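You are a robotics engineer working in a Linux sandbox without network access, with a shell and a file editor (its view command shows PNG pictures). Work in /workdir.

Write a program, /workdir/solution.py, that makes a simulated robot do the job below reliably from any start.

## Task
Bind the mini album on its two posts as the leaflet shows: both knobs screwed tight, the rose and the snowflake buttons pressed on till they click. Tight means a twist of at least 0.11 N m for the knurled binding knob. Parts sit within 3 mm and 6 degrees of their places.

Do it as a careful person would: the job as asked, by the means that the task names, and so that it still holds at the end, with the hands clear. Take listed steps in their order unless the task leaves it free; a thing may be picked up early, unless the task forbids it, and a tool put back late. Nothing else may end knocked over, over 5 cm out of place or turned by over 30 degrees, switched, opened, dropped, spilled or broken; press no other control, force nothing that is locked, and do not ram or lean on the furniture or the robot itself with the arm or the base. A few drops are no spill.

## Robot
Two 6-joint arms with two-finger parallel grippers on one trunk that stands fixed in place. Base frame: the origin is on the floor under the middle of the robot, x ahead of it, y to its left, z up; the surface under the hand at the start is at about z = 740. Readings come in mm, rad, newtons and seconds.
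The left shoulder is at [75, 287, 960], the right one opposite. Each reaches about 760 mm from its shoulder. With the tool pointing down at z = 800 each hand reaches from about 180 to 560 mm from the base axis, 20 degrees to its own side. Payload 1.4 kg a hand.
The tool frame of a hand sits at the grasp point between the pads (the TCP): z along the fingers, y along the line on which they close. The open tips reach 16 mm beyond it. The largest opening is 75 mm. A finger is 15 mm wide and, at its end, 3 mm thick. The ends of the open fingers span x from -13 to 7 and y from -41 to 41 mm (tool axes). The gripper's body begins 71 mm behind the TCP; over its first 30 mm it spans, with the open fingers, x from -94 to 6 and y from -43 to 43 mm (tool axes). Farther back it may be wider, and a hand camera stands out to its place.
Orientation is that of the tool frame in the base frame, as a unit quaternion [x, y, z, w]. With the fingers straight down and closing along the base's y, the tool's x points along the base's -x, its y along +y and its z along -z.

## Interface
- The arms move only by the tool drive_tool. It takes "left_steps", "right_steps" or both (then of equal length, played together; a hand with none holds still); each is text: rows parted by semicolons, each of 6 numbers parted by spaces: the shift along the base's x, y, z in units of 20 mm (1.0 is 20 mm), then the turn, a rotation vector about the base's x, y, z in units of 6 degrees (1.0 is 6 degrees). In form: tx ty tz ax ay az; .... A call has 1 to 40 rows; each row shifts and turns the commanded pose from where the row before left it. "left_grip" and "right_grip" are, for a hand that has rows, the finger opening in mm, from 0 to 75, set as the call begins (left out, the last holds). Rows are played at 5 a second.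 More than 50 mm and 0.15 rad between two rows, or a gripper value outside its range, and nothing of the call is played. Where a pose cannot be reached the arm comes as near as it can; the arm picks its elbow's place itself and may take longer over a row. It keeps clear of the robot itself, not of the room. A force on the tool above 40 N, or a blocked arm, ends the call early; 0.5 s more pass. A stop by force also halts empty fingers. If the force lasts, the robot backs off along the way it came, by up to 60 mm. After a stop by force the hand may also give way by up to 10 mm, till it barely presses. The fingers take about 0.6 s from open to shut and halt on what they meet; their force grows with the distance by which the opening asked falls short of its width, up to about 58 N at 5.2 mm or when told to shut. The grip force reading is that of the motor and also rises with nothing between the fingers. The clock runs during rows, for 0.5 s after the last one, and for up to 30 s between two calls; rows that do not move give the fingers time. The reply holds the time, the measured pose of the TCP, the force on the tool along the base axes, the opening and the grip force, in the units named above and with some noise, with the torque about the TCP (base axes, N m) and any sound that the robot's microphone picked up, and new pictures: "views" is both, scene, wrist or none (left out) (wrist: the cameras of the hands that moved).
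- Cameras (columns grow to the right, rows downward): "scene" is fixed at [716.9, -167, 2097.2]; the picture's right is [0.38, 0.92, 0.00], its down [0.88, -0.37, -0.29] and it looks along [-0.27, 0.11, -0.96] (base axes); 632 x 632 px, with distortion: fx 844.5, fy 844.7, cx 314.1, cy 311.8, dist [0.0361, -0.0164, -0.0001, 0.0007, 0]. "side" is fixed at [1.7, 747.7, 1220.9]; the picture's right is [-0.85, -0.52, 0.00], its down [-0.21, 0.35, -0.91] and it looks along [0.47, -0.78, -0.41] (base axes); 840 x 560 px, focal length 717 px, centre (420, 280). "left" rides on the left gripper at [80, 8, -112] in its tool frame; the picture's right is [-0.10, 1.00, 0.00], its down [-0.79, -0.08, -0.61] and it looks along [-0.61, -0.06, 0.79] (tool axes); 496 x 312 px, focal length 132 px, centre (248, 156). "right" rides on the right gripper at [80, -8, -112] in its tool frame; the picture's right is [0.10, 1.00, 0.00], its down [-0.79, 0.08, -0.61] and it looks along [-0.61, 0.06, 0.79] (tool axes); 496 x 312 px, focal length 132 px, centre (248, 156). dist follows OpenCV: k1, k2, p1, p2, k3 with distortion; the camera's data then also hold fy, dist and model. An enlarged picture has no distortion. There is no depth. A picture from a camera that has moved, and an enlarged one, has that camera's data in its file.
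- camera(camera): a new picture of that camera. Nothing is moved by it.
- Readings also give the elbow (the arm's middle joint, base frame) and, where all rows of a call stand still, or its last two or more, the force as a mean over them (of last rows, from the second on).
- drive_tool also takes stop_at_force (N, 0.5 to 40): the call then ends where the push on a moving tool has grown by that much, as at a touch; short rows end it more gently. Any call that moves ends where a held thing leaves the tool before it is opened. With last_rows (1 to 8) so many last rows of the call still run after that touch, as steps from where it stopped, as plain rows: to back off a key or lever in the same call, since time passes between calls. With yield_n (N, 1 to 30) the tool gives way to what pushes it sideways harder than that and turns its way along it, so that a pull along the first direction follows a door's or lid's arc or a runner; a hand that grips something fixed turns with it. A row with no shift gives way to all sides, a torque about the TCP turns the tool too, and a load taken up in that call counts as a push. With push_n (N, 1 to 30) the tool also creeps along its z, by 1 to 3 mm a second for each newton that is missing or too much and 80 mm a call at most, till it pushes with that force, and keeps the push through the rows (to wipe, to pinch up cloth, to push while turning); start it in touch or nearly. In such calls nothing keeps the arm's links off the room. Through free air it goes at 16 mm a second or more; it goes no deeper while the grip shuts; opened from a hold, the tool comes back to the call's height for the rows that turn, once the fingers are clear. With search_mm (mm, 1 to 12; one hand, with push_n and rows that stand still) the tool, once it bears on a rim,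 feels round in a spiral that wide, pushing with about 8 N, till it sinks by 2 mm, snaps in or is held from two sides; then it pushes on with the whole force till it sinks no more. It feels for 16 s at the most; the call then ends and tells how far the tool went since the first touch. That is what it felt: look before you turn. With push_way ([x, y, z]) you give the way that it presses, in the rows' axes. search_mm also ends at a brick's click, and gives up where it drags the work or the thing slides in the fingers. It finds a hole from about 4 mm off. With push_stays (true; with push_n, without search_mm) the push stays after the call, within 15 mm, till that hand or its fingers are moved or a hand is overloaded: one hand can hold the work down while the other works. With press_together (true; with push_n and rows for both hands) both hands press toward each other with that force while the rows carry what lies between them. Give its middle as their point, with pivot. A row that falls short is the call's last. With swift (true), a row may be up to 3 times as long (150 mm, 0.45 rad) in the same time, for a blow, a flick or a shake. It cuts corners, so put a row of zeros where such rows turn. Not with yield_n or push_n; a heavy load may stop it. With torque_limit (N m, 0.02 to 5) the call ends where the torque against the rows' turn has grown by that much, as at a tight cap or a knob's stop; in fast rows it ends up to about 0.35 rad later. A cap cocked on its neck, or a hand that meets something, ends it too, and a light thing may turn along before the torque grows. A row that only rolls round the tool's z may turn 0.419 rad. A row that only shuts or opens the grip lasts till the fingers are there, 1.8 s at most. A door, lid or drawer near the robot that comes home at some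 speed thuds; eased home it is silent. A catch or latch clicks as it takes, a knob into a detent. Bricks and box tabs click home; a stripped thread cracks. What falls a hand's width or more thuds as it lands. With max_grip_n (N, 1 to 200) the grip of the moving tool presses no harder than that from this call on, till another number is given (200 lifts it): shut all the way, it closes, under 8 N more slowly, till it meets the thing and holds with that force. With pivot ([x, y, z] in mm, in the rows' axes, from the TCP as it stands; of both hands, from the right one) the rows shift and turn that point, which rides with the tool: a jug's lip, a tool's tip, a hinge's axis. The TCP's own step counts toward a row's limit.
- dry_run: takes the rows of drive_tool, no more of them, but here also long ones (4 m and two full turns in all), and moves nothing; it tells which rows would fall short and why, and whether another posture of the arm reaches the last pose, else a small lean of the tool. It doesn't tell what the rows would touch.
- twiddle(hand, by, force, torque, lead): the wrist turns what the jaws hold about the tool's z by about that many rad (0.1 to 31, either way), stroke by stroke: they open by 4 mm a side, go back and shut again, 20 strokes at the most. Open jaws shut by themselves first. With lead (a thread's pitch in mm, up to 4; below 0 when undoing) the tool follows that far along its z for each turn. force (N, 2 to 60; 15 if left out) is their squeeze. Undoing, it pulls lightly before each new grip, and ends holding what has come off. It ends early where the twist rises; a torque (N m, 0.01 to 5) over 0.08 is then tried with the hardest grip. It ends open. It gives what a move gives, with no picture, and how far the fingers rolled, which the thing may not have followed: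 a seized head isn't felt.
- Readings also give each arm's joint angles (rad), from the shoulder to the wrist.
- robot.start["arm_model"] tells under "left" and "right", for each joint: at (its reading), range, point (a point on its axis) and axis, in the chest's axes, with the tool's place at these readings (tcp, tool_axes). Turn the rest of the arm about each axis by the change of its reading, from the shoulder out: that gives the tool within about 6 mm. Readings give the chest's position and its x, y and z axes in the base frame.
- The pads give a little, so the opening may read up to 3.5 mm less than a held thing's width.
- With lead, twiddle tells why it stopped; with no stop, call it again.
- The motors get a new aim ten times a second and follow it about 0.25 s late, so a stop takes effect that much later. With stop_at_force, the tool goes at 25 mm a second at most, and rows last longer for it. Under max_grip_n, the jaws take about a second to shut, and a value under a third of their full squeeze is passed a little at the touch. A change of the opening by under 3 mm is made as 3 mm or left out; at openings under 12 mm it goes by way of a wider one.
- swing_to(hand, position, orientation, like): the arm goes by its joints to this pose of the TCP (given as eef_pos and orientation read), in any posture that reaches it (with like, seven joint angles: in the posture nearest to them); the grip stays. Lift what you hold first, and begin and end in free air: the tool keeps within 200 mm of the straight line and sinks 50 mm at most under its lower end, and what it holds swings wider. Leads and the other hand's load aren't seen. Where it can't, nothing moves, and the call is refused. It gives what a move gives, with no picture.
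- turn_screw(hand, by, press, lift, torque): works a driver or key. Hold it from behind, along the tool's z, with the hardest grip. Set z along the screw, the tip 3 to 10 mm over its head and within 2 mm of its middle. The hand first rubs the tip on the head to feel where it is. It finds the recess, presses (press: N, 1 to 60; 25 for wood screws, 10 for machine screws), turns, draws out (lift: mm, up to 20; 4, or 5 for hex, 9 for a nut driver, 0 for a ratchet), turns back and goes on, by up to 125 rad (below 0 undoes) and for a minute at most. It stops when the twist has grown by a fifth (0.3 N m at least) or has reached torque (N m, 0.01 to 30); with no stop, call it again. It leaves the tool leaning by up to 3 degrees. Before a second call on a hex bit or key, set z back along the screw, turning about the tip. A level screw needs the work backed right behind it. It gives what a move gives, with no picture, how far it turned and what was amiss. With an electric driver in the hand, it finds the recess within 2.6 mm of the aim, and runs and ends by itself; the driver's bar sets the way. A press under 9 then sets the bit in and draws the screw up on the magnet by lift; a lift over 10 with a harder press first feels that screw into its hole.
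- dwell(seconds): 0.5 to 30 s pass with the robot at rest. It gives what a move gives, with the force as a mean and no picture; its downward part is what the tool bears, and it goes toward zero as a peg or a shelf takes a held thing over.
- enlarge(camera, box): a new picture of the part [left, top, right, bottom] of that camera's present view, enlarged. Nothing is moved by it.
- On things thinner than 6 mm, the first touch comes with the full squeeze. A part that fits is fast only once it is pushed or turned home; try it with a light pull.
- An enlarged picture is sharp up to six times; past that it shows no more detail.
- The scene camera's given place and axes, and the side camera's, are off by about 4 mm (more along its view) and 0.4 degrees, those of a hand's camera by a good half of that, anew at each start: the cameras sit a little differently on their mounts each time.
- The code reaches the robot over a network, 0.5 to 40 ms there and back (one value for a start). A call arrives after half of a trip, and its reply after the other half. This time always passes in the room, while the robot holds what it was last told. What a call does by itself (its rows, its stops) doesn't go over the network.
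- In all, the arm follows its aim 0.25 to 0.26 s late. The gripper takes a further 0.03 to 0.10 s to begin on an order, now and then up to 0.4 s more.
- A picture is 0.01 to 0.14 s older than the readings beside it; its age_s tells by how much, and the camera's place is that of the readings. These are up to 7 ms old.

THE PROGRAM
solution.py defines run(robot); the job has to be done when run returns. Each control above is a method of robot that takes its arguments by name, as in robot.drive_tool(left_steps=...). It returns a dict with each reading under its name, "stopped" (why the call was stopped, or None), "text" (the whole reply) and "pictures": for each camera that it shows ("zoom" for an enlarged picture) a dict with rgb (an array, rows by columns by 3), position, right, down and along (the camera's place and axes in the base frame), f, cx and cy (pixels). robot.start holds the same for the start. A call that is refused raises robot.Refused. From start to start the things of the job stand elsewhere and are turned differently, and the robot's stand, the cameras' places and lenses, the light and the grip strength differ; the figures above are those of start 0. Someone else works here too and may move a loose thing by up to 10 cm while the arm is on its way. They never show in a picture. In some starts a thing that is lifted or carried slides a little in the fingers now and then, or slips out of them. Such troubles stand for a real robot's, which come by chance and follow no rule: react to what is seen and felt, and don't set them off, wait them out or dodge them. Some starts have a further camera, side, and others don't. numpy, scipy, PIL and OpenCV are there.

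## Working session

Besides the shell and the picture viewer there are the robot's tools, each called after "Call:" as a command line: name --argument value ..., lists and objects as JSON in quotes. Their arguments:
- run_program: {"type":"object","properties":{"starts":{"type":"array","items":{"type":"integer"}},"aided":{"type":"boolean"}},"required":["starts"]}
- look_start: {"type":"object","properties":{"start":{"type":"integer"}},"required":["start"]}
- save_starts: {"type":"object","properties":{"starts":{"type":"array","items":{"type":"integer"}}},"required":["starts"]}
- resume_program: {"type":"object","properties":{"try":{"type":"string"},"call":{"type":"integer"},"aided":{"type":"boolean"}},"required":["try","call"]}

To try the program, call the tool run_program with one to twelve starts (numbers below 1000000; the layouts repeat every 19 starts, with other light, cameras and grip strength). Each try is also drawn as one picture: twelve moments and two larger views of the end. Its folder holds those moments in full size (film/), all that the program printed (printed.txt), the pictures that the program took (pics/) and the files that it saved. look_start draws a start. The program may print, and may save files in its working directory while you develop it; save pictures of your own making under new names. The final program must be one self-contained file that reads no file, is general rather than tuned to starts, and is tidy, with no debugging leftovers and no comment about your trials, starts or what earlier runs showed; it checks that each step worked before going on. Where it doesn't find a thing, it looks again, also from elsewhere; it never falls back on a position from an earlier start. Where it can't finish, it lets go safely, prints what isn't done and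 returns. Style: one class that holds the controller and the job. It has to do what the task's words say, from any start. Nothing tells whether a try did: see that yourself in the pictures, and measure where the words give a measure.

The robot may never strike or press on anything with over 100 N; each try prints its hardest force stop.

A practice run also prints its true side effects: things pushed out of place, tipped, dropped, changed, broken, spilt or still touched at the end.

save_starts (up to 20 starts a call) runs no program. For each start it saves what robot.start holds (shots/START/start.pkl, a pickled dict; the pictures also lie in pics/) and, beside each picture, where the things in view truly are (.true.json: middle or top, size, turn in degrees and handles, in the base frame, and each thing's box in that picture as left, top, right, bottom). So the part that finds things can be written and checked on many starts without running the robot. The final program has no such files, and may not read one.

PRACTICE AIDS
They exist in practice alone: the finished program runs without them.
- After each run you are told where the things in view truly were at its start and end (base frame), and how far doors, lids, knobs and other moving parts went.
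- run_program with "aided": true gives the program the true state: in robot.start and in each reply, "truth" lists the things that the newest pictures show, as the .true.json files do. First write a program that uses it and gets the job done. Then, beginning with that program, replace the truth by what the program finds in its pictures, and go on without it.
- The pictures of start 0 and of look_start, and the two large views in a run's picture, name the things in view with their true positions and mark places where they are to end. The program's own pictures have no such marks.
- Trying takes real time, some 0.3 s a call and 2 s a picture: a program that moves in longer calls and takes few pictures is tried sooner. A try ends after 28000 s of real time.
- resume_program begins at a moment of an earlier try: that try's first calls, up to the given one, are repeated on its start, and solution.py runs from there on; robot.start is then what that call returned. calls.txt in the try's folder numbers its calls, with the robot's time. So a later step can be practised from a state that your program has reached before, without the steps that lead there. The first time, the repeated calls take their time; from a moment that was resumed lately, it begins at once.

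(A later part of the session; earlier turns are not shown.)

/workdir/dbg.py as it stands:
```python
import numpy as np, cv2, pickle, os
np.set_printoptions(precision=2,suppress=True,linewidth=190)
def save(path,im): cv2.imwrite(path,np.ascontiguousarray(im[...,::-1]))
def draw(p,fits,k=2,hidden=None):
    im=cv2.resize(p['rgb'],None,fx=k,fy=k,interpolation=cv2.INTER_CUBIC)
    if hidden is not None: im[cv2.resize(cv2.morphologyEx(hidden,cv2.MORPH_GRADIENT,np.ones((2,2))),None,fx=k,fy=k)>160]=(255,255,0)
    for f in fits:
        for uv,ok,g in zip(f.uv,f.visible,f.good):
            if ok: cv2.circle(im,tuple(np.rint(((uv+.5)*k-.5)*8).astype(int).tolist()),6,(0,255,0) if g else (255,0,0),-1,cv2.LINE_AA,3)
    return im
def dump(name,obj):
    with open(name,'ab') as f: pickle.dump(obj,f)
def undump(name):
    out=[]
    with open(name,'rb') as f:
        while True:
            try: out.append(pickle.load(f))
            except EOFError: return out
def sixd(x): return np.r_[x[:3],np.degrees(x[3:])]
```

```bash
cd /workdir && ls && wc -l src/*.py devbase.py && cat src/a_geom.py src/b_pic.py
```

```text
__pycache__
album.py
base.py
build.py
dbg.py
dev.py
devbase.py
kin.py
mont.py
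pics
runs
shots
solution.py
src
start0
tmp
vis.py
   80 src/a_geom.py
  203 src/b_pic.py
  154 src/c_parts.py
  262 src/d_arm.py
  293 src/e_sheets.py
  152 src/f_round.py
   31 devbase.py
 1175 total
"""Binds the post-bound mini album: pages and spacers, cover, knobs, buttons and rose."""
from itertools import product
from types import SimpleNamespace

import cv2
import numpy as np
from scipy.spatial.transform import Rotation

# ---------------------------------------------------------------- rigid motions (mm, rad)


def rot(v):
    return cv2.Rodrigues(np.array(v, float))[0]


def rotvec(R):
    return Rotation.from_matrix(R).as_rotvec()


def frame(p=(0, 0, 0), R=None):
    T = np.eye(4)
    T[:3, 3] = p
    if R is not None:
        T[:3, :3] = R
    return T


def turn(x=0.0, y=0.0, z=0.0):
    return frame(R=rot([x, y, z]))


def inv(T):
    return frame(-T[:3, :3].T @ T[:3, 3], T[:3, :3].T)


def put(T, points):
    return np.asarray(points, float) @ T[:3, :3].T + T[:3, 3]


def twist(x):
    return frame(x[:3], rot(x[3:]))


def untwist(T):
    return np.r_[T[:3, 3], rotvec(T[:3, :3])]


def gap(A, B):
    """Shift and turn, in the outer axes, that take pose A to pose B."""
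    return np.r_[B[:3, 3] - A[:3, 3], rotvec(B[:3, :3] @ A[:3, :3].T)]


def moved(T, x):
    return frame(T[:3, 3] + x[:3], rot(x[3:]) @ T[:3, :3])


def raised(T, height):
    return frame((0, 0, height)) @ T


def heading(T):
    return np.arctan2(T[1, 0] - T[0, 1], T[0, 0] + T[1, 1])


def lying(x, y, z, yaw=0.0):
    return frame((x, y, z), rot([0, 0, yaw]))


def tilt(T):
    return np.arccos(np.clip(T[2, 2], -1, 1))


def skew(v):
    return np.array([[0, -v[2], v[1]], [v[2], 0, -v[0]], [-v[1], v[0], 0]])


def size(v):
    return float(np.linalg.norm(v))


# ---------------------------------------------------------------- pictures


def camera_pose(pic):
    axes = np.column_stack([pic['right'], pic['down'], pic['along']])
    return frame(pic['position'], Rotation.from_matrix(axes).as_matrix())


def pixels(pic, points):
    """Where points given in the camera's frame lie in the picture's array."""
    depth = np.maximum(points[..., 2], 1e-3)
    x, y = points[..., 0] / depth, points[..., 1] / depth
    if pic.get('dist') is not None:
        k1, k2, p1, p2, k3 = pic['dist']
        r = np.minimum(x * x + y * y, 1.5)
        g = 1 + k1 * r + k2 * r * r + k3 * r ** 3
        x, y = x * g + 2 * p1 * x * y + p2 * (r + 2 * x * x), y * g + p1 * (r + 2 * y * y) + 2 * p2 * x * y
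    return np.stack([pic['cx'] - .5 + pic['f'] * x, pic['cy'] - .5 + pic.get('fy', pic['f']) * y], -1)


def sample(image, uv):
    uv = uv.astype(np.float32)
    return cv2.remap(image, uv[..., 0], uv[..., 1], cv2.INTER_LINEAR, borderMode=cv2.BORDER_REPLICATE)


def in_picture(pic, uv, border=0):
    rows, cols = pic['rgb'].shape[:2]
    return ((uv > border) & (uv < np.array([cols, rows]) - 1 - border)).all(-1)


def shade(pic, solids, grow=2):
    """Mask of what convex solids (corner points in the camera's frame) hide."""
    mask = np.zeros(pic['rgb'].shape[:2], np.uint8)
    for corners in solids:
        uv = np.rint(np.clip(pixels(pic, corners), -5e3, 5e3)).astype(np.int32)
        cv2.fillConvexPoly(mask, cv2.convexHull(uv), 255)
    return cv2.dilate(mask, np.ones((2 * grow + 1,) * 2, np.uint8))


def block(x0, x1, y0, y1, z0, z1):
    return np.array([(x, y, z) for x in (x0, x1) for y in (y0, y1) for z in (z0, z1)], float)


def distance(points, T, box):
    """How far points are outside a box (its corners, in the frame T); below zero inside."""
    local = put(inv(T), points)
    beyond = np.maximum(box.min(0) - local, local - box.max(0))
    return np.linalg.norm(np.maximum(beyond, 0), axis=1) + np.minimum(beyond.max(1), 0)


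def warmth(rgb):
    """High for gold, low for blue, whatever the brightness."""
    return np.log((rgb[..., 0] + np.float32(12)) / (rgb[..., 2] + np.float32(12)))


def patchiness(image, radius):
    """By how much a disc of this radius stands out from most of the ring around it."""
    inner = cv2.GaussianBlur(image, (0, 0), radius / 2.5)
    soft = cv2.GaussianBlur(image, (0, 0), radius / 5)
    around = [cv2.warpAffine(soft, np.array([[1, 0, x], [0, 1, y]]), image.shape[::-1], borderMode=cv2.BORDER_REPLICATE)
              for x, y in ring(0, 0, 0, 1.7 * radius, 12)[:, :2]]
    return inner - np.sort(around, axis=0)[9]


# ---------------------------------------------------------------- edge models
# A model has one row for each point on an edge: its place (3), its tangent (3; the outside is to the right),
# how far the outline drops where the side faces the camera, a signed radius for the flank of an upright
# rod, the change of colour outwards (3; zeros stand for any change) and a weight.

ANY, LIGHTER, DARKER = (0, 0, 0), (.33, .33, .33), (-.33, -.33, -.33)
BLUER, YELLOWER = (-.7, 0, .7), (.7, 0, -.7)


def edge(a, b, drop=0, change=ANY, weight=1, step=2.5):
    a, b = np.array(a, float), np.array(b, float)
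    count = max(2, int(size(b - a) / step))
    places = a + np.outer((np.arange(count) + .5) / count, b - a)
    return np.array([[*p, *(b - a) / size(b - a), drop, 0, *change, weight] for p in places])


def chain(corners, z, cut=1, **how):
    """Edges along a counter-clockwise line of corners, leaving out `cut` at each corner."""
    corners = np.array([(x, y, z) for x, y in corners], float)
    cuts = [cut * (b - a) / size(b - a) for a, b in zip(corners, corners[1:])]
    return np.vstack([edge(a + c, b - c, **how) for a, b, c in zip(corners, corners[1:], cuts)])


def rectangle(x0, x1, y0, y1, z, **how):
    return chain([(x0, y0), (x1, y0), (x1, y1), (x0, y1), (x0, y0)], z, **how)


def ring(x, y, z, radius, count=16, drop=0, change=ANY, weight=1):
    angles = np.arange(count) * 2 * np.pi / count
    return np.array([[x + radius * c, y + radius * s, z, -s, c, 0, drop, 0, *change, weight]
                     for c, s in zip(np.cos(angles), np.sin(angles))])


def rod(x, y, z0, z1, radius, change=ANY, weight=1, step=2):
    return np.array([[x, y, z, 0, 0, 1, 0, side * radius, *change, weight]
                     for z in np.arange(z0, z1, step) for side in (1, -1)]).reshape(-1, 12)


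def contour(model, eye):
    """Places, outward normals and tangents of a model's edges as seen from `eye`."""
    places, tangents, flank = model[:, :3].copy(), model[:, 3:6], model[:, 7] != 0
    sight = eye - places
    normals = np.where(flank[:, None], np.cross(tangents, sight) * model[:, 7:8], np.cross(tangents, (0, 0, 1)))
    normals /= np.linalg.norm(normals, axis=1)[:, None]
    places[:, 2] -= model[:, 6] * ((sight * normals).sum(1) > 0)
    return places + normals * np.abs(model[:, 7:8]), normals, tangents


def outline(pic, model, T):
    places, normals, tangents = contour(model, inv(T)[:3, 3])
    uv = pixels(pic, put(T, places))
    t = pixels(pic, put(T, places + .1 * tangents)) - uv
    t /= np.linalg.norm(t, axis=1)[:, None] + 1e-12
    n = np.c_[t[:, 1], -t[:, 0]]
    n *= np.sign(((pixels(pic, put(T, places + .1 * normals)) - uv) * n).sum(1))[:, None]
    return places, uv, n, t


def edges_near(image, model, uv, n, t, reach):
    """Offsets and strengths of the picture's edges along each model point's normal."""
    s = np.arange(-reach - 2, reach + 2.01, .5)
    line = uv[:, None] + s[None, :, None] * n[:, None]
    profile = sum(sample(image, line + k * t[:, None]) for k in (-1, 0, 1)) / 3
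    slope = (profile[:, 4:] - profile[:, :-4]) / 2
    change = model[:, 8:11]
    m = np.where(change.any(1)[:, None], np.einsum('nsc,nc->ns', slope, change), np.linalg.norm(slope, axis=2) / 1.7)
    before, here, after = m[:, :-2], m[:, 1:-1], m[:, 2:]
    peak = (here >= before) & (here > after) & (here > 2)
    offsets = s[3:-3] + .25 * (before - after) / np.minimum(before - 2 * here + after, -1e-6)
    return offsets, np.where(peak, here, 0)


def fit_edges(pic, model, T, prior=None, reaches=(8, 5, 3, 2, 2), hidden=None, mean=None):
    """Refines the pose T (in the camera's frame) of an edge model; `prior` is the information on `mean`."""
    image = cv2.GaussianBlur(pic['rgb'].astype(np.float32), (0, 0), .6)
    prior = np.diag([1e-3] * 3 + [10] * 3) if prior is None else prior
    mean, each = T if mean is None else mean, np.arange(len(model))
    for reach in reaches:
        places, uv, n, t = outline(pic, model, T)
        offsets, strength = edges_near(image, model, uv, n, t, reach)
        visible = in_picture(pic, uv, 3)
        if hidden is not None:
            visible &= sample(hidden, uv[:, None])[:, 0] == 0
        J = np.stack([((pixels(pic, put(T @ twist(e * h), places)) - uv) * n).sum(1) / h
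                      for e, h in zip(np.eye(6), [.01] * 3 + [1e-4] * 3)], 1)
        scale, x, x0 = max(.45, reach / 4), np.zeros(6), untwist(inv(T) @ mean)
        for _ in range(6):
            d = offsets - (J @ x)[:, None]
            best = np.argmax(np.sqrt(strength) / (1 + (d / (2 * scale)) ** 2), 1)
            r, m = d[each, best], strength[each, best]
            w = visible * model[:, 11] * m / (m + 6) / (1 + (r / scale) ** 2) ** 2 / (2 * scale) ** 2
            info = (J.T * w) @ J
            x = x + np.linalg.solve(info + prior, (J.T * w) @ r + prior @ (x0 - x))
        T = T @ twist(x)
    good = visible & (m > 0) & (np.abs(r) < 1)
    return SimpleNamespace(T=T, info=info, share=good.sum() / max(visible.sum(), 1), score=float(w.sum()),
                           uv=uv, n=n, r=r, J=J, visible=visible, good=good)


def best_fit(pic, model, T, shifts, **how):
    """The best of several fits that start from T shifted in its own axes."""
    return max((fit_edges(pic, model, T @ frame(shift), **how) for shift in shifts), key=lambda fit: fit.score)


def rectify(pic, T, half, step):
    """Picture places of a square grid in the plane z = 0 of T (in the camera's frame)."""
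    x, y = np.meshgrid(*[np.arange(-half, half + 1e-6, step)] * 2, indexing='ij')
    return pixels(pic, put(T, np.stack([x, y, 0 * x], -1)))


def search_edges(pic, model, T, z, span, yaws, step=1.0, hidden=None):
    """Best match of a model shifted by up to `span` and turned by `yaws` in its own level plane."""
    model, eye = model[model[:, 7] == 0], inv(T)[:3, 3]
    places, normals, _ = contour(model, eye)
    places = eye + (places - eye) * ((z - eye[2]) / (places[:, 2] - eye[2]))[:, None]
    radius = np.ceil(np.linalg.norm(places[:, :2], axis=1).max() / step + 2) * step
    span = np.ceil(span / step) * step
    uv = rectify(pic, T @ frame((0, 0, z)), radius + span, step)
    visible = in_picture(pic, uv)
    if hidden is not None:
        visible &= sample(hidden, uv) == 0
    image = cv2.GaussianBlur(sample(pic['rgb'].astype(np.float32), uv), (0, 0), .8)
    gx, gy = cv2.Sobel(image, -1, 0, 1) / 8, cv2.Sobel(image, -1, 1, 0) / 8
    field = np.dstack([(gx * gx - gy * gy).sum(2), 2 * (gx * gy).sum(2)])
    field *= (visible / ((gx * gx + gy * gy).sum(2) + 60))[..., None]
    field = cv2.GaussianBlur(field, (0, 0), .8)
    best = (-9, T)
    for yaw in yaws:
        cells = np.rint(((places @ rot([0, 0, yaw]).T)[:, :2] + radius) / step).astype(int)
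        angle = 2 * (np.arctan2(normals[:, 1], normals[:, 0]) + yaw)
        template = np.zeros((int(round(2 * radius / step)) + 1,) * 2 + (2,), np.float32)
        np.add.at(template, tuple(cells.T), np.c_[np.cos(angle), np.sin(angle)] * model[:, 11:])
        score = cv2.matchTemplate(field, template, cv2.TM_CCORR) / model[:, 11].sum()
        i, j = np.unravel_index(score.argmax(), score.shape)
        if score[i, j] > best[0]:
            best = (score[i, j], T @ lying(i * step - span, j * step - span, 0, yaw))
    return best
```

```bash
cd /workdir && cat src/c_parts.py && cat src/d_arm.py
```

```text
# ---------------------------------------------------------------- the things of the job
# Each part's frame has its origin under its middle, x towards the bound edge and y along it.

TABLE, RAILS = 740.0, 752.0
POSTS = np.array([(20.5, 36, 45), (20.5, -36, 45)])
LEDGE = 36.7  # where the posts' thread ends in a small step
TABS = {'purple': -40, 'teal': -20, 'white': 0, 'red': 20, 'green': 40}
HOLES = {'spacer': 0, 'cover': 17, **dict.fromkeys(TABS, 17)}
STUDS = np.array([(-7, 0, 7), (-13, 37, 7), (-13, -37, 7)])
ROUND = {'knob': (9, 11.3), 'button': (7.9, 8), 'rose': (12, 12)}
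# The patch of colour that marks a round part: its radius, its height, and whether it is gold (1) or blue (-1).
PATCHES = {'knob': (9, 5, 1), 'button': (7.5, 3, -1), 'rose': (2.8, 11.5, 1)}
# How the colour changes from a sheet's face to whatever lies beside it.
FACES = {'purple': (0, .7, -.7), 'teal': (.8, -.4, -.4), 'white': DARKER, 'red': (-.7, .7, 0), 'green': (.7, -.7, 0),
         'cover': YELLOWER}


def jig_model(stack=0.0):
    rows = [rectangle(-49.6, 49.6, -79.5, 79.5, -1.2, cut=4, drop=10.1, change=BLUER, weight=.4)]
    for s in (1, -1):
        bracket = s * np.array([(31.5, 40), (37.03, 40), (37.03, 63.53), (-37.03, 63.53), (-37.03, 40), (-31.5, 40)])
        rows += [chain(bracket, 3, cut=.7, drop=3, change=LIGHTER, step=2),
                 edge((30.45 * s, -38 * s, 2.5), (30.45 * s, 38 * s, 2.5), change=YELLOWER),
                 rod(20.5, 36 * s, stack + 6, 37, 2.2, change=BLUER, weight=.4),
                 ring(0, 71.9 * s, -.1, 3.1, change=YELLOWER)]
    return np.vstack(rows)


def sheet_model(kind):
    if kind == 'spacer':
        return np.vstack([rectangle(-8, 8, -55, 55, 4, cut=2, drop=drop, step=2, weight=.6) for drop in (0, 4)]
                         + [ring(0, y, 4, 2.82, weight=1.5) for y in (36, -36)])
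    face = FACES[kind]
    rim = np.vstack([rectangle(-25, 25, -55, 55, 2.5, cut=4, drop=2.5, weight=.5),
                     rectangle(-25, 25, -55, 55, 2.5, cut=4, change=face)])
    holes = [ring(17, y, 2.5, 2.85, change=np.negative(face), weight=1.5) for y in (36, -36)]
    if kind == 'cover':
        return np.vstack([rim, *holes])
    y = TABS[kind]
    rim = rim[(rim[:, 0] > -24) | (np.abs(rim[:, 1] - y) > 11)]
    tab = edge((-32, y + 7, 2.5), (-32, y - 7, 2.5), change=face, step=2)
    pad = rectangle(-21, 5, -44, 44, 6.5, change=ANY if kind == 'white' else DARKER, weight=.6)
    return np.vstack([rim, tab, pad, *holes])


def round_model(kind):
    """The edges of a round part that a camera on its -x side sees."""
    radius, height = ROUND[kind]
    change = BLUER if kind == 'knob' else ANY
    foot = ring(0, 0, 0, radius, 64, change=change)
    rows = [foot[foot[:, 0] < -1]]
    if kind == 'rose':
        tip = ring(0, 0, 13.9, 1.6, 20, change=BLUER)
        rows += [tip[tip[:, 0] > 0], *(rod(0, 0, z, z + 1, 1.75 + .55 * (13.9 - z), BLUER) for z in (11.5, 12.2, 12.9))]
    else:
        top = ring(0, 0, height, radius, 48, change=change, weight=.3 if kind == 'knob' else 1)
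        rows += [top[top[:, 0] > 0] if kind == 'knob' else top, rod(0, 0, .5, height, radius, change, step=1)]
    return np.vstack(rows)


def top_model():
    """The front cover on the posts, with its studs."""
    rows = [rectangle(-25, 25, -55, 55, 2.4, cut=4, change=YELLOWER)]
    rows += [rod(x, y, 3.4, 6.3, 1.9, BLUER, 1.5, .7) for x, y, _ in STUDS]
    rows += [rod(17, y, 4, 9.5, 2.15, BLUER, .7, 1) for y in (36, -36)]
    return np.vstack(rows)


def finger_model(width):
    """Outline of both fingertips in the tool's frame."""
    half, rows = width / 2 + .1, []
    corners = np.array([(-22.5, half, -2), (-6.7, half, 16), (4.4, half, 16), (4.4, half + 2.7, 16), (4.4, half + 6.3, -4)])
    for a, b in zip(corners, corners[1:]):
        cut = (b - a) / size(b - a) / 2
        rows += [edge(a + cut, b - cut, change=LIGHTER, step=1),
                 edge((b - cut) * (1, -1, 1), (a + cut) * (1, -1, 1), change=LIGHTER, step=1)]
    return np.vstack(rows)


# A finger in two convex pieces, from its inner face outwards.
FINGER = [np.array([(x, y, z) for z, back, front, thick in slices for x in (back, front) for y in (0, thick)])
          for slices in (((16, -6.7, 4.4, 2.7), (-8, -28, 5, 7.5)), ((-8, -28, 5, 7.5), (-72, -85, 7, 32)))]
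FINGER_CORNER = np.array([4.4, 0, 16])

# ---------------------------------------------------------------- the arms

JOINTS = [0, 1, 3, 4, 5, 6]
FRICTION = np.array([6, 14, 11, 11, 8, 8]) / 1000
PLAY = np.array([2.7, 1.4, 1.1, .4, 1.2, .3]) / 1000
# Doubt about what the readings hide: the stand, joint zeros, sag, play, the tool's seat, and a local rest.
DOUBT = np.r_[[15] * 3, [.008] * 3, [.05] * 6, [.02] * 6, [.001] * 6, [1.5] * 3, [.004] * 3, .5, .5, .6, [.0015] * 3]
# Shifts of the aim, one for each try at a hole, against errors that looking doesn't show.
TRIALS = [(0, 0), (0, 0), (0, 1), (0, -1), (0, 0), (1, 0), (-1, 0), (0, 2), (0, -2), (1, 1), (-1, -1), (1, -1), (-1, 1)] * 2
FINGERS_DOWN = np.diag([-1., 1, -1, 1])
CLEAR = 825.0
CALIBRATION_VIEWS = [(-20, 30, 75, 20, 0), (-45, 40, 70, 0, 15), (0, 30, 62, 30, -15), (-10, 0, 70, 10, -5),
                     (-10, 0, 110, 25, 20)]


def grip_pose(side, alpha, beta=0.0, at=(0, 0, -4)):
    """The tool in a part's frame, closing along x and leant by alpha to its camera's side and by beta backwards.

    The fingers' lowest corners are as deep as `at`, and their faces are centred on it.
    """
    lean = turn(y=-beta) @ turn(x=-alpha * side) @ turn(z=-side * np.pi / 2) @ FINGERS_DOWN
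    return frame(np.add(at, (0, side * (7.5 - 8.6 * alpha), 0))) @ lean @ frame(-FINGER_CORNER)


def round_grip(side, alpha):
    """The tool in the frame of a round part, with the fingertips level with its foot and the camera on its -x side."""
    return turn(z=side * np.pi / 2) @ grip_pose(side, alpha, at=(0, 0, 0))


def sheet_grip(part, side, alpha, beta, stack):
    """A grip across a sheet, or None if what lies under it, or the stack, is in the way.

    Leant far back, the hand takes a page between its near edge and its pad, with the far finger on the page.
    `release` is the height of the holes at which the near finger comes down on what lies below.
    """
    spacer, sine = part.kind == 'spacer', np.sin(beta)
    by_pad = beta > .15 and part.kind in TABS
    near = -8 if spacer else -32 if part.kind == 'white' else -25
    far, top = (8, 4) if spacer else (5, 6.5) if by_pad else (25, 2.5)
    width = (far - near) * np.cos(beta) + top * sine
    room = top + part.pose[2, 3] - part.floor - (width + 5) * sine
    overlap = min(room, 4 if by_pad else top + (4 if beta < .06 and part.kind in TABS else 1.5))
    drop = overlap - top + width * sine
    release = stack + max(drop + (4 if spacer else -4 if stack > 3 else 0), 1.5)
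    if overlap < min(3, top) - .5 or release > POSTS[0, 2] - 5:
        return None
    at = (far + overlap * np.tan(beta) - width / 2 * np.cos(beta), {'teal': 4, 'red': -4}.get(part.kind, 0),
          top - overlap - width / 2 * sine)
    return SimpleNamespace(pose=grip_pose(side, alpha, beta, at), width=width, release=release, by_pad=by_pad,
                           press=2.5 if by_pad or overlap == room else 0, leans=(alpha, beta),
                           approach=frame(np.array([-np.tan(beta), 0, 1]) * (drop + 7 * sine + 14)))


def new_part(kind, pose, floor=TABLE):
    if kind in ROUND:
        radius, height = ROUND[kind]
        solids = [np.vstack([ring(0, 0, z, radius + .5)[:, :3] for z in (0, height + 2)])]
    elif kind == 'spacer':
        solids = [block(-8, 8, -55, 55, 0, 4)]
    else:
        solids = [block(-25, 25, -55, 55, 0, 2.5), block(-21, 5, -44, 44, 0, 6.5)]
        if kind in TABS:
            solids.append(block(-32, -25, TABS[kind] - 9.5, TABS[kind] + 9.5, 0, 2.5))
    return SimpleNamespace(kind=kind, pose=pose, floor=floor, solids=solids)


class Stuck(Exception):
    """The job can't go on."""


class AlbumBinder:
    """Controller and job. The world frame is the base frame as the scene camera sees it."""

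    def __init__(self, robot):
        self.robot = robot
        self.reading = robot.start
        self.left, self.right = self.new_arm('left', 1), self.new_arm('right', -1)
        self.jig, self.stack, self.vacant = None, 2.5, []

    def trace(self, *what):
        pass

    # ------------------------------------------------------------ kinematics

    def new_arm(self, name, side):
        start = self.robot.start
        model, chest = start['arm_model'][name], frame(start['chest position'])
        axes = np.array(model['axis'])[JOINTS]
        tool_axes = Rotation.from_matrix(np.array(model['tool_axes']).T).as_matrix()
        arm = SimpleNamespace(
            name=name, side=side, zero=np.array(model['at'])[JOINTS], range=np.array(model['range'])[JOINTS],
            points=put(chest, np.array(model['point'])[JOINTS]), axes=axes / np.linalg.norm(axes, axis=1)[:, None],
            home=chest @ frame(model['tcp'], tool_axes), play=np.zeros(6), way=np.zeros(6), grip=75.0,
            held=None, part=None,
            hidden=np.r_[np.zeros(18), -PLAY, np.zeros(12)], doubt=np.diag(DOUBT ** 2), looked_from=None,
            lag=np.c_[np.zeros(6), FRICTION, np.zeros(6)], lag_doubt=np.array([np.diag([.008, .002, .008]) ** 2] * 6))
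        arm.q, arm.command = arm.zero.copy(), arm.home.copy()
        arm.picture = start['pictures'][name]
        arm.mount = inv(arm.home) @ camera_pose(arm.picture)
        return arm

    @staticmethod
    def linkage(arm, q):
        """Tool pose that the motors read at q, its Jacobian, and the lever of the hand's weight on each joint."""
        R, t, axes, points = np.eye(3), np.zeros(3), np.zeros((6, 3)), np.zeros((6, 3))
        for i in range(6):
            axes[i], points[i] = R @ arm.axes[i], R @ arm.points[i] + t
            R = R @ rot(arm.axes[i] * (q[i] - arm.zero[i]))
            t = points[i] - R @ arm.points[i]
        T = frame(t, R) @ arm.home
        lever = np.cross(axes, put(T, (-44, 0, -140)) - points)[:, 2] / 400
        return T, np.vstack([np.cross(axes, T[:3, 3] - points).T, axes.T]), lever

    def true_tool(self, arm, q, play):
        """Where the tool truly is at motor angles q, with the Jacobians by q and by the hidden errors."""
        stand, zero, sag, slack, seat, rest = arm.hidden.reshape(6, 6)
        lever = self.linkage(arm, q)[2]
        T, J, _ = self.linkage(arm, q + zero + sag * lever + slack * play)
        swing = T[:3, 3] - arm.points[0]
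        T = moved(T @ twist(seat + rest), np.r_[stand[:3] + np.cross(stand[3:], swing), stand[3:]])
        by_stand, by_seat = np.eye(6), np.kron(np.eye(2), T[:3, :3])
        by_stand[:3, 3:] = -skew(swing)
        return T, J, np.hstack([by_stand, J, J * lever, J * play, by_seat, by_seat])

    def tool(self, arm):
        return self.true_tool(arm, arm.q, arm.play)[0]

    def solve(self, arm, target, q, play=None):
        """Motor angles near q for a true pose, or for a read pose if no play is given; and the miss in mm."""
        weight = np.array([1, 1, 1, 200, 200, 200.])
        for _ in range(40):
            T, J = (self.linkage(arm, q) if play is None else self.true_tool(arm, q, play))[:2]
            error, J = gap(T, target) * weight, J * weight[:, None]
            if size(error) < .02:
                break
            step = np.linalg.solve(J.T @ J + (4 + 3 * size(error)) * np.eye(6), J.T @ error)
            q = np.clip(q + step / max(1, np.abs(step).max() / .4), arm.range[:, 0] + .03, arm.range[:, 1] - .03)
        return q, size(error)

    def elbow(self, arm, *poses):
        """The least bend of the elbow over these poses; zero if one is out of reach."""
        q = np.array([np.arctan2(300 - arm.side * poses[0][1, 3], poses[0][0, 3] - 60), .8, 1.3, .9, 1.4, -1.])
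        bends = []
        for T in poses:
            q, miss = self.solve(arm, T, q, np.zeros(6))
            if miss > .5:
                return 0
            bends.append(q[2])
        return min(bends)

    def note(self, reply):
        """Takes in a reply: the motor angles that best suit both the joint and the pose readings."""
        self.reading = reply
        weight = np.array([5, 5, 5, 1000, 1000, 1000.])
        for arm in (self.left, self.right):
            q = self.read(arm, 'joint angles')[JOINTS]
            T, J, _ = self.linkage(arm, q)
            pose = frame(self.read(arm, 'eef_pos'), Rotation.from_quat(self.read(arm, 'orientation')).as_matrix())
            J = J * weight[:, None]
            q += np.linalg.solve(J.T @ J + 1e6 * np.eye(6), J.T @ (weight * gap(T, pose)))
            arm.play = np.clip(arm.play + np.where(np.abs(q - arm.q) > .001, q - arm.q, 0) / .0027, -1, 1)
            arm.q = q
        return reply

    def read(self, arm, what):
        return np.array(self.reading[f'{arm.name}_{what}'])

    # ------------------------------------------------------------ motion

    def send(self, arm, commands, grip=None, **options):
        """Plays commanded motor angles, five a second; None stands still."""
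        rows, last = [], arm.command
        for q in commands:
            T = last if q is None else self.linkage(arm, q)[0]
            step = gap(last, T)
            count = int(max(size(step[:3]) / 48, size(step[3:]) / .145) / (3 if options.get('swift') else 1)) + 1
            rows += [np.r_[step[:3] / 20, np.degrees(step[3:]) / 6] / count] * count
            last = T
        if grip is not None:
            arm.grip = options[arm.name + '_grip'] = float(np.clip(grip, 0, 75))
        for first in range(0, len(rows), 40):
            options[arm.name + '_steps'] = ';'.join(' '.join(f'{v:.6f}' for v in row) for row in rows[first:first + 40])
            reply = self.note(self.robot.drive_tool(**options))
            if reply['stopped']:
                arm.command = self.linkage(arm, arm.q)[0]
                return reply['stopped']
        arm.command = last
        return None

    def lead(self, arm, q, way):
        """How far the command must lie ahead of q, against friction and weight, when the joints move that way."""
        return (arm.lag * np.c_[np.ones(6), way, self.linkage(arm, q)[2]]).sum(1)

    def learn_lag(self, arm, command, way):
        _, J, lever = self.linkage(arm, arm.q)
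        features, scatter = np.c_[np.ones(6), way, lever], np.linalg.norm(np.linalg.pinv(J)[:, :3], axis=1)
        for j in np.flatnonzero(np.abs(way) == 1):
            f, P = features[j], arm.lag_doubt[j] + np.diag([.0007 ** 2, 0, 0])
            gain = P @ f / (f @ P @ f + .003 ** 2 + scatter[j] ** 2)
            arm.lag[j] += gain * np.clip(command[j] - arm.q[j] - arm.lag[j] @ f, -.012, .012)
            arm.lag_doubt[j] = P - np.outer(gain, f @ P)

    def follow(self, arm, poses, grip=None, free=True, wait=False, **options):
        """Leads the tool through true poses, one each fifth of a second; with `wait`, once the fingers have moved."""
        q, way, went = arm.q, arm.way, np.zeros(6)
        commands = [None] * wait
        for T in poses:
            ahead = self.solve(arm, T, q, way)[0]
            way = np.clip(way + (ahead - q) / .004, -1, 1)
            went = np.where(went * (ahead - q) < 0, 0, went) + ahead - q
            q = ahead
            commands.append(q + self.lead(arm, q, way))
        stopped = self.send(arm, commands + commands[-1:], grip, **options)
        arm.way = way
        if free and not stopped:
            self.learn_lag(arm, commands[-1], np.where(np.abs(went) > .025, way, 0))
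        return stopped

    def glide(self, arm, *targets, speed=200, **options):
        """Straight moves through the targets, eased at both ends."""
        corners = [self.tool(arm), *targets]
        legs = [gap(a, b) for a, b in zip(corners, corners[1:])]
        ends = np.cumsum([0] + [max(size(leg[:3]), 250 * size(leg[3:]), 1e-3) for leg in legs])
        count = int(ends[-1] / speed * 5 * 1.4) + 4
        poses = []
        for t in np.arange(1, count + 1) / count:
            s = ends[-1] * t * t * (3 - 2 * t)
            i = min(np.searchsorted(ends, s, 'right'), len(legs)) - 1
            poses.append(moved(corners[i], legs[i] * (s - ends[i]) / (ends[i + 1] - ends[i])))
        return self.follow(arm, poses, **options)

    def hold_still(self, arm, rows=1, **options):
        return self.send(arm, [None] * rows, **options)

    def swing_onto(self, arm, point, goal, joints):
        """Motor angles that take `point` (a pose in the tool's frame) to the goal when only these joints move.

        The shoulder alone answers for the height, two more joints for the place, a fourth for the heading.
        """
        q, play = arm.q.copy(), arm.play.copy()
        play[1], rows = 1, {1: [2], 3: [0, 1, 2], 4: [0, 1, 2, 5]}[len(joints)]
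        for _ in range(3):
            T, J, _ = self.true_tool(arm, q, play)
            J[:3] -= skew(T[:3, :3] @ point[:3, 3]) @ J[3:]
            miss = gap(T @ point, goal)
            q[joints] += np.linalg.solve(J[rows][:, joints], miss[rows])
        return q, miss, J

    def aim(self, arm, point, goal, spread=0, height=6, tolerance=.55):
        """Sets the wrist so that lowering the shoulder alone takes `point` onto the goal.

        The joints stick and slip by a millimetre or so; those that are off are backed off and eased in again.
        """
        posture = self.solve(arm, raised(goal, height) @ inv(point), arm.q, arm.play)[0]
        trim, count = np.zeros(6), np.zeros(6)
        for attempt in range(9):
            miss = self.swing_onto(arm, point, goal, [1])[1]
            above = (self.tool(arm) @ point)[2, 3] - goal[2, 3]
            if max(size(miss[:2]), spread * abs(miss[5])) < tolerance + .07 * attempt and 1.5 < above < height + 5:
                break
            q, _, J = self.swing_onto(arm, point, goal, [1, 3, 4, 5] if spread else [1, 3, 4])
            q[1] += height / J[2, 1]
            effect = np.abs(q - arm.q) * (np.linalg.norm(J[:2] - np.outer(J[:2, 1], J[2]) / J[2, 1], axis=0)
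                                          + spread * np.abs(J[5]))
            moving = effect > min(.6 * tolerance, .99 * effect.max())
            moving[1] = not 3 < above < height + 4
            way = np.where(J[2] > 0, -1, 1) * moving
            q = np.where(moving, q - (way - arm.play) * arm.hidden[18:24], np.clip(arm.q, posture - .008, posture + .008))
            command, back = q + self.lead(arm, q, way) + trim * moving, way * (2 * arm.lag[:, 1] + .014)
            self.send(arm, [command - back * share for share in (1, 1, .6, .3, .12, .04, 0, 0)])
            arm.play[moving], arm.way = way[moving], way * 1.0
            count += moving
            trim += np.clip(q - arm.q, -.008, .008) * moving / (count + 1.5)
            self.trace('aim', arm, dict(miss=miss, above=above, off=(arm.q - q) * 1e3, moving=moving))
        return self.swing_onto(arm, point, goal, [1])[1]

    def dip(self, arm, point, goal, depth):
        """Lowers the shoulder alone, towards `depth` under the goal; gives the height reached over the goal."""
        start, end = arm.q, self.swing_onto(arm, point, raised(goal, -depth), [1])[0]
        arm.way = np.eye(6)[1]
        steps = [start + (end - start) * share for share in (.3, .65, 1, 1)]
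        self.send(arm, [q + self.lead(arm, q, arm.way) for q in steps])
        return (self.tool(arm) @ point)[2, 3] - goal[2, 3]

    # ------------------------------------------------------------ looking with a hand camera

    def zoom(self, arm, points, margin=8):
        """Enlarged picture of the hand camera around points given in its frame."""
        uv = pixels(arm.picture, np.asarray(points))
        full = np.array(arm.picture['rgb'].shape[1::-1])
        half = full / 2 * np.clip(((np.ptp(uv, axis=0) + 2 * margin) / full).max(), 1 / 6, 1)
        middle = np.clip((uv.min(0) + uv.max(0)) / 2, half, full - half)
        box = [int(round(v)) for v in (*(middle - half), *(middle + half))]
        return self.robot.enlarge(camera=arm.name, box=box)['pictures']['zoom']

    def camera(self, arm):
        return self.tool(arm) @ arm.mount

    def finger_solids(self, arm):
        width = float(self.read(arm, 'width'))
        return [put(inv(arm.mount), (piece + (0, width / 2, 0)) * (1, side, 1)) for piece in FINGER for side in (1, -1)]

    def age_calibration(self, arm):
        """The local rest of the calibration holds only near the place where it was seen."""
        here = self.linkage(arm, arm.q)[0]
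        way = gap(here, here if arm.looked_from is None else arm.looked_from)
        keep = np.r_[np.ones(30), [np.exp(-(3 + size(way[:3]) + 200 * size(way[3:])) / 80)] * 6]
        arm.hidden *= keep
        arm.doubt = arm.doubt * np.outer(keep, keep) + np.diag((1 - keep ** 2) * DOUBT ** 2)
        arm.looked_from = here

    def sight_jacobian(self, arm, seen):
        """World pose of a thing seen at `seen`, and how the hidden errors move it in its own axes."""
        T, _, H = self.true_tool(arm, arm.q, arm.play)
        world = T @ arm.mount @ seen
        carry = np.eye(6)
        carry[:3, 3:] = -skew(world[:3, 3] - T[:3, 3])
        return world, np.kron(np.eye(2), world[:3, :3].T) @ carry @ H

    def calibrate(self, arm, fit, known, free=()):
        """Corrects the hidden errors by a thing seen whose pose is known, but for the `free` components."""
        noise = np.linalg.inv(fit.info + 1e-6 * np.eye(6)) + np.diag([.1] * 3 + [.0008] * 3) ** 2
        used = [i for i in range(6) if i not in free]
        before = arm.hidden.copy()
        for _ in range(3):
            world, H = self.sight_jacobian(arm, fit.T)
            target = lying(*world[:2, 3], known[2, 3], heading(world)) if free else known
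            H = H[used]
            gain = arm.doubt @ H.T @ np.linalg.inv(H @ arm.doubt @ H.T + noise[np.ix_(used, used)])
            arm.hidden = before + gain @ (untwist(inv(world) @ target)[used] + H @ (arm.hidden - before))
        arm.doubt = arm.doubt - gain @ H @ arm.doubt
```

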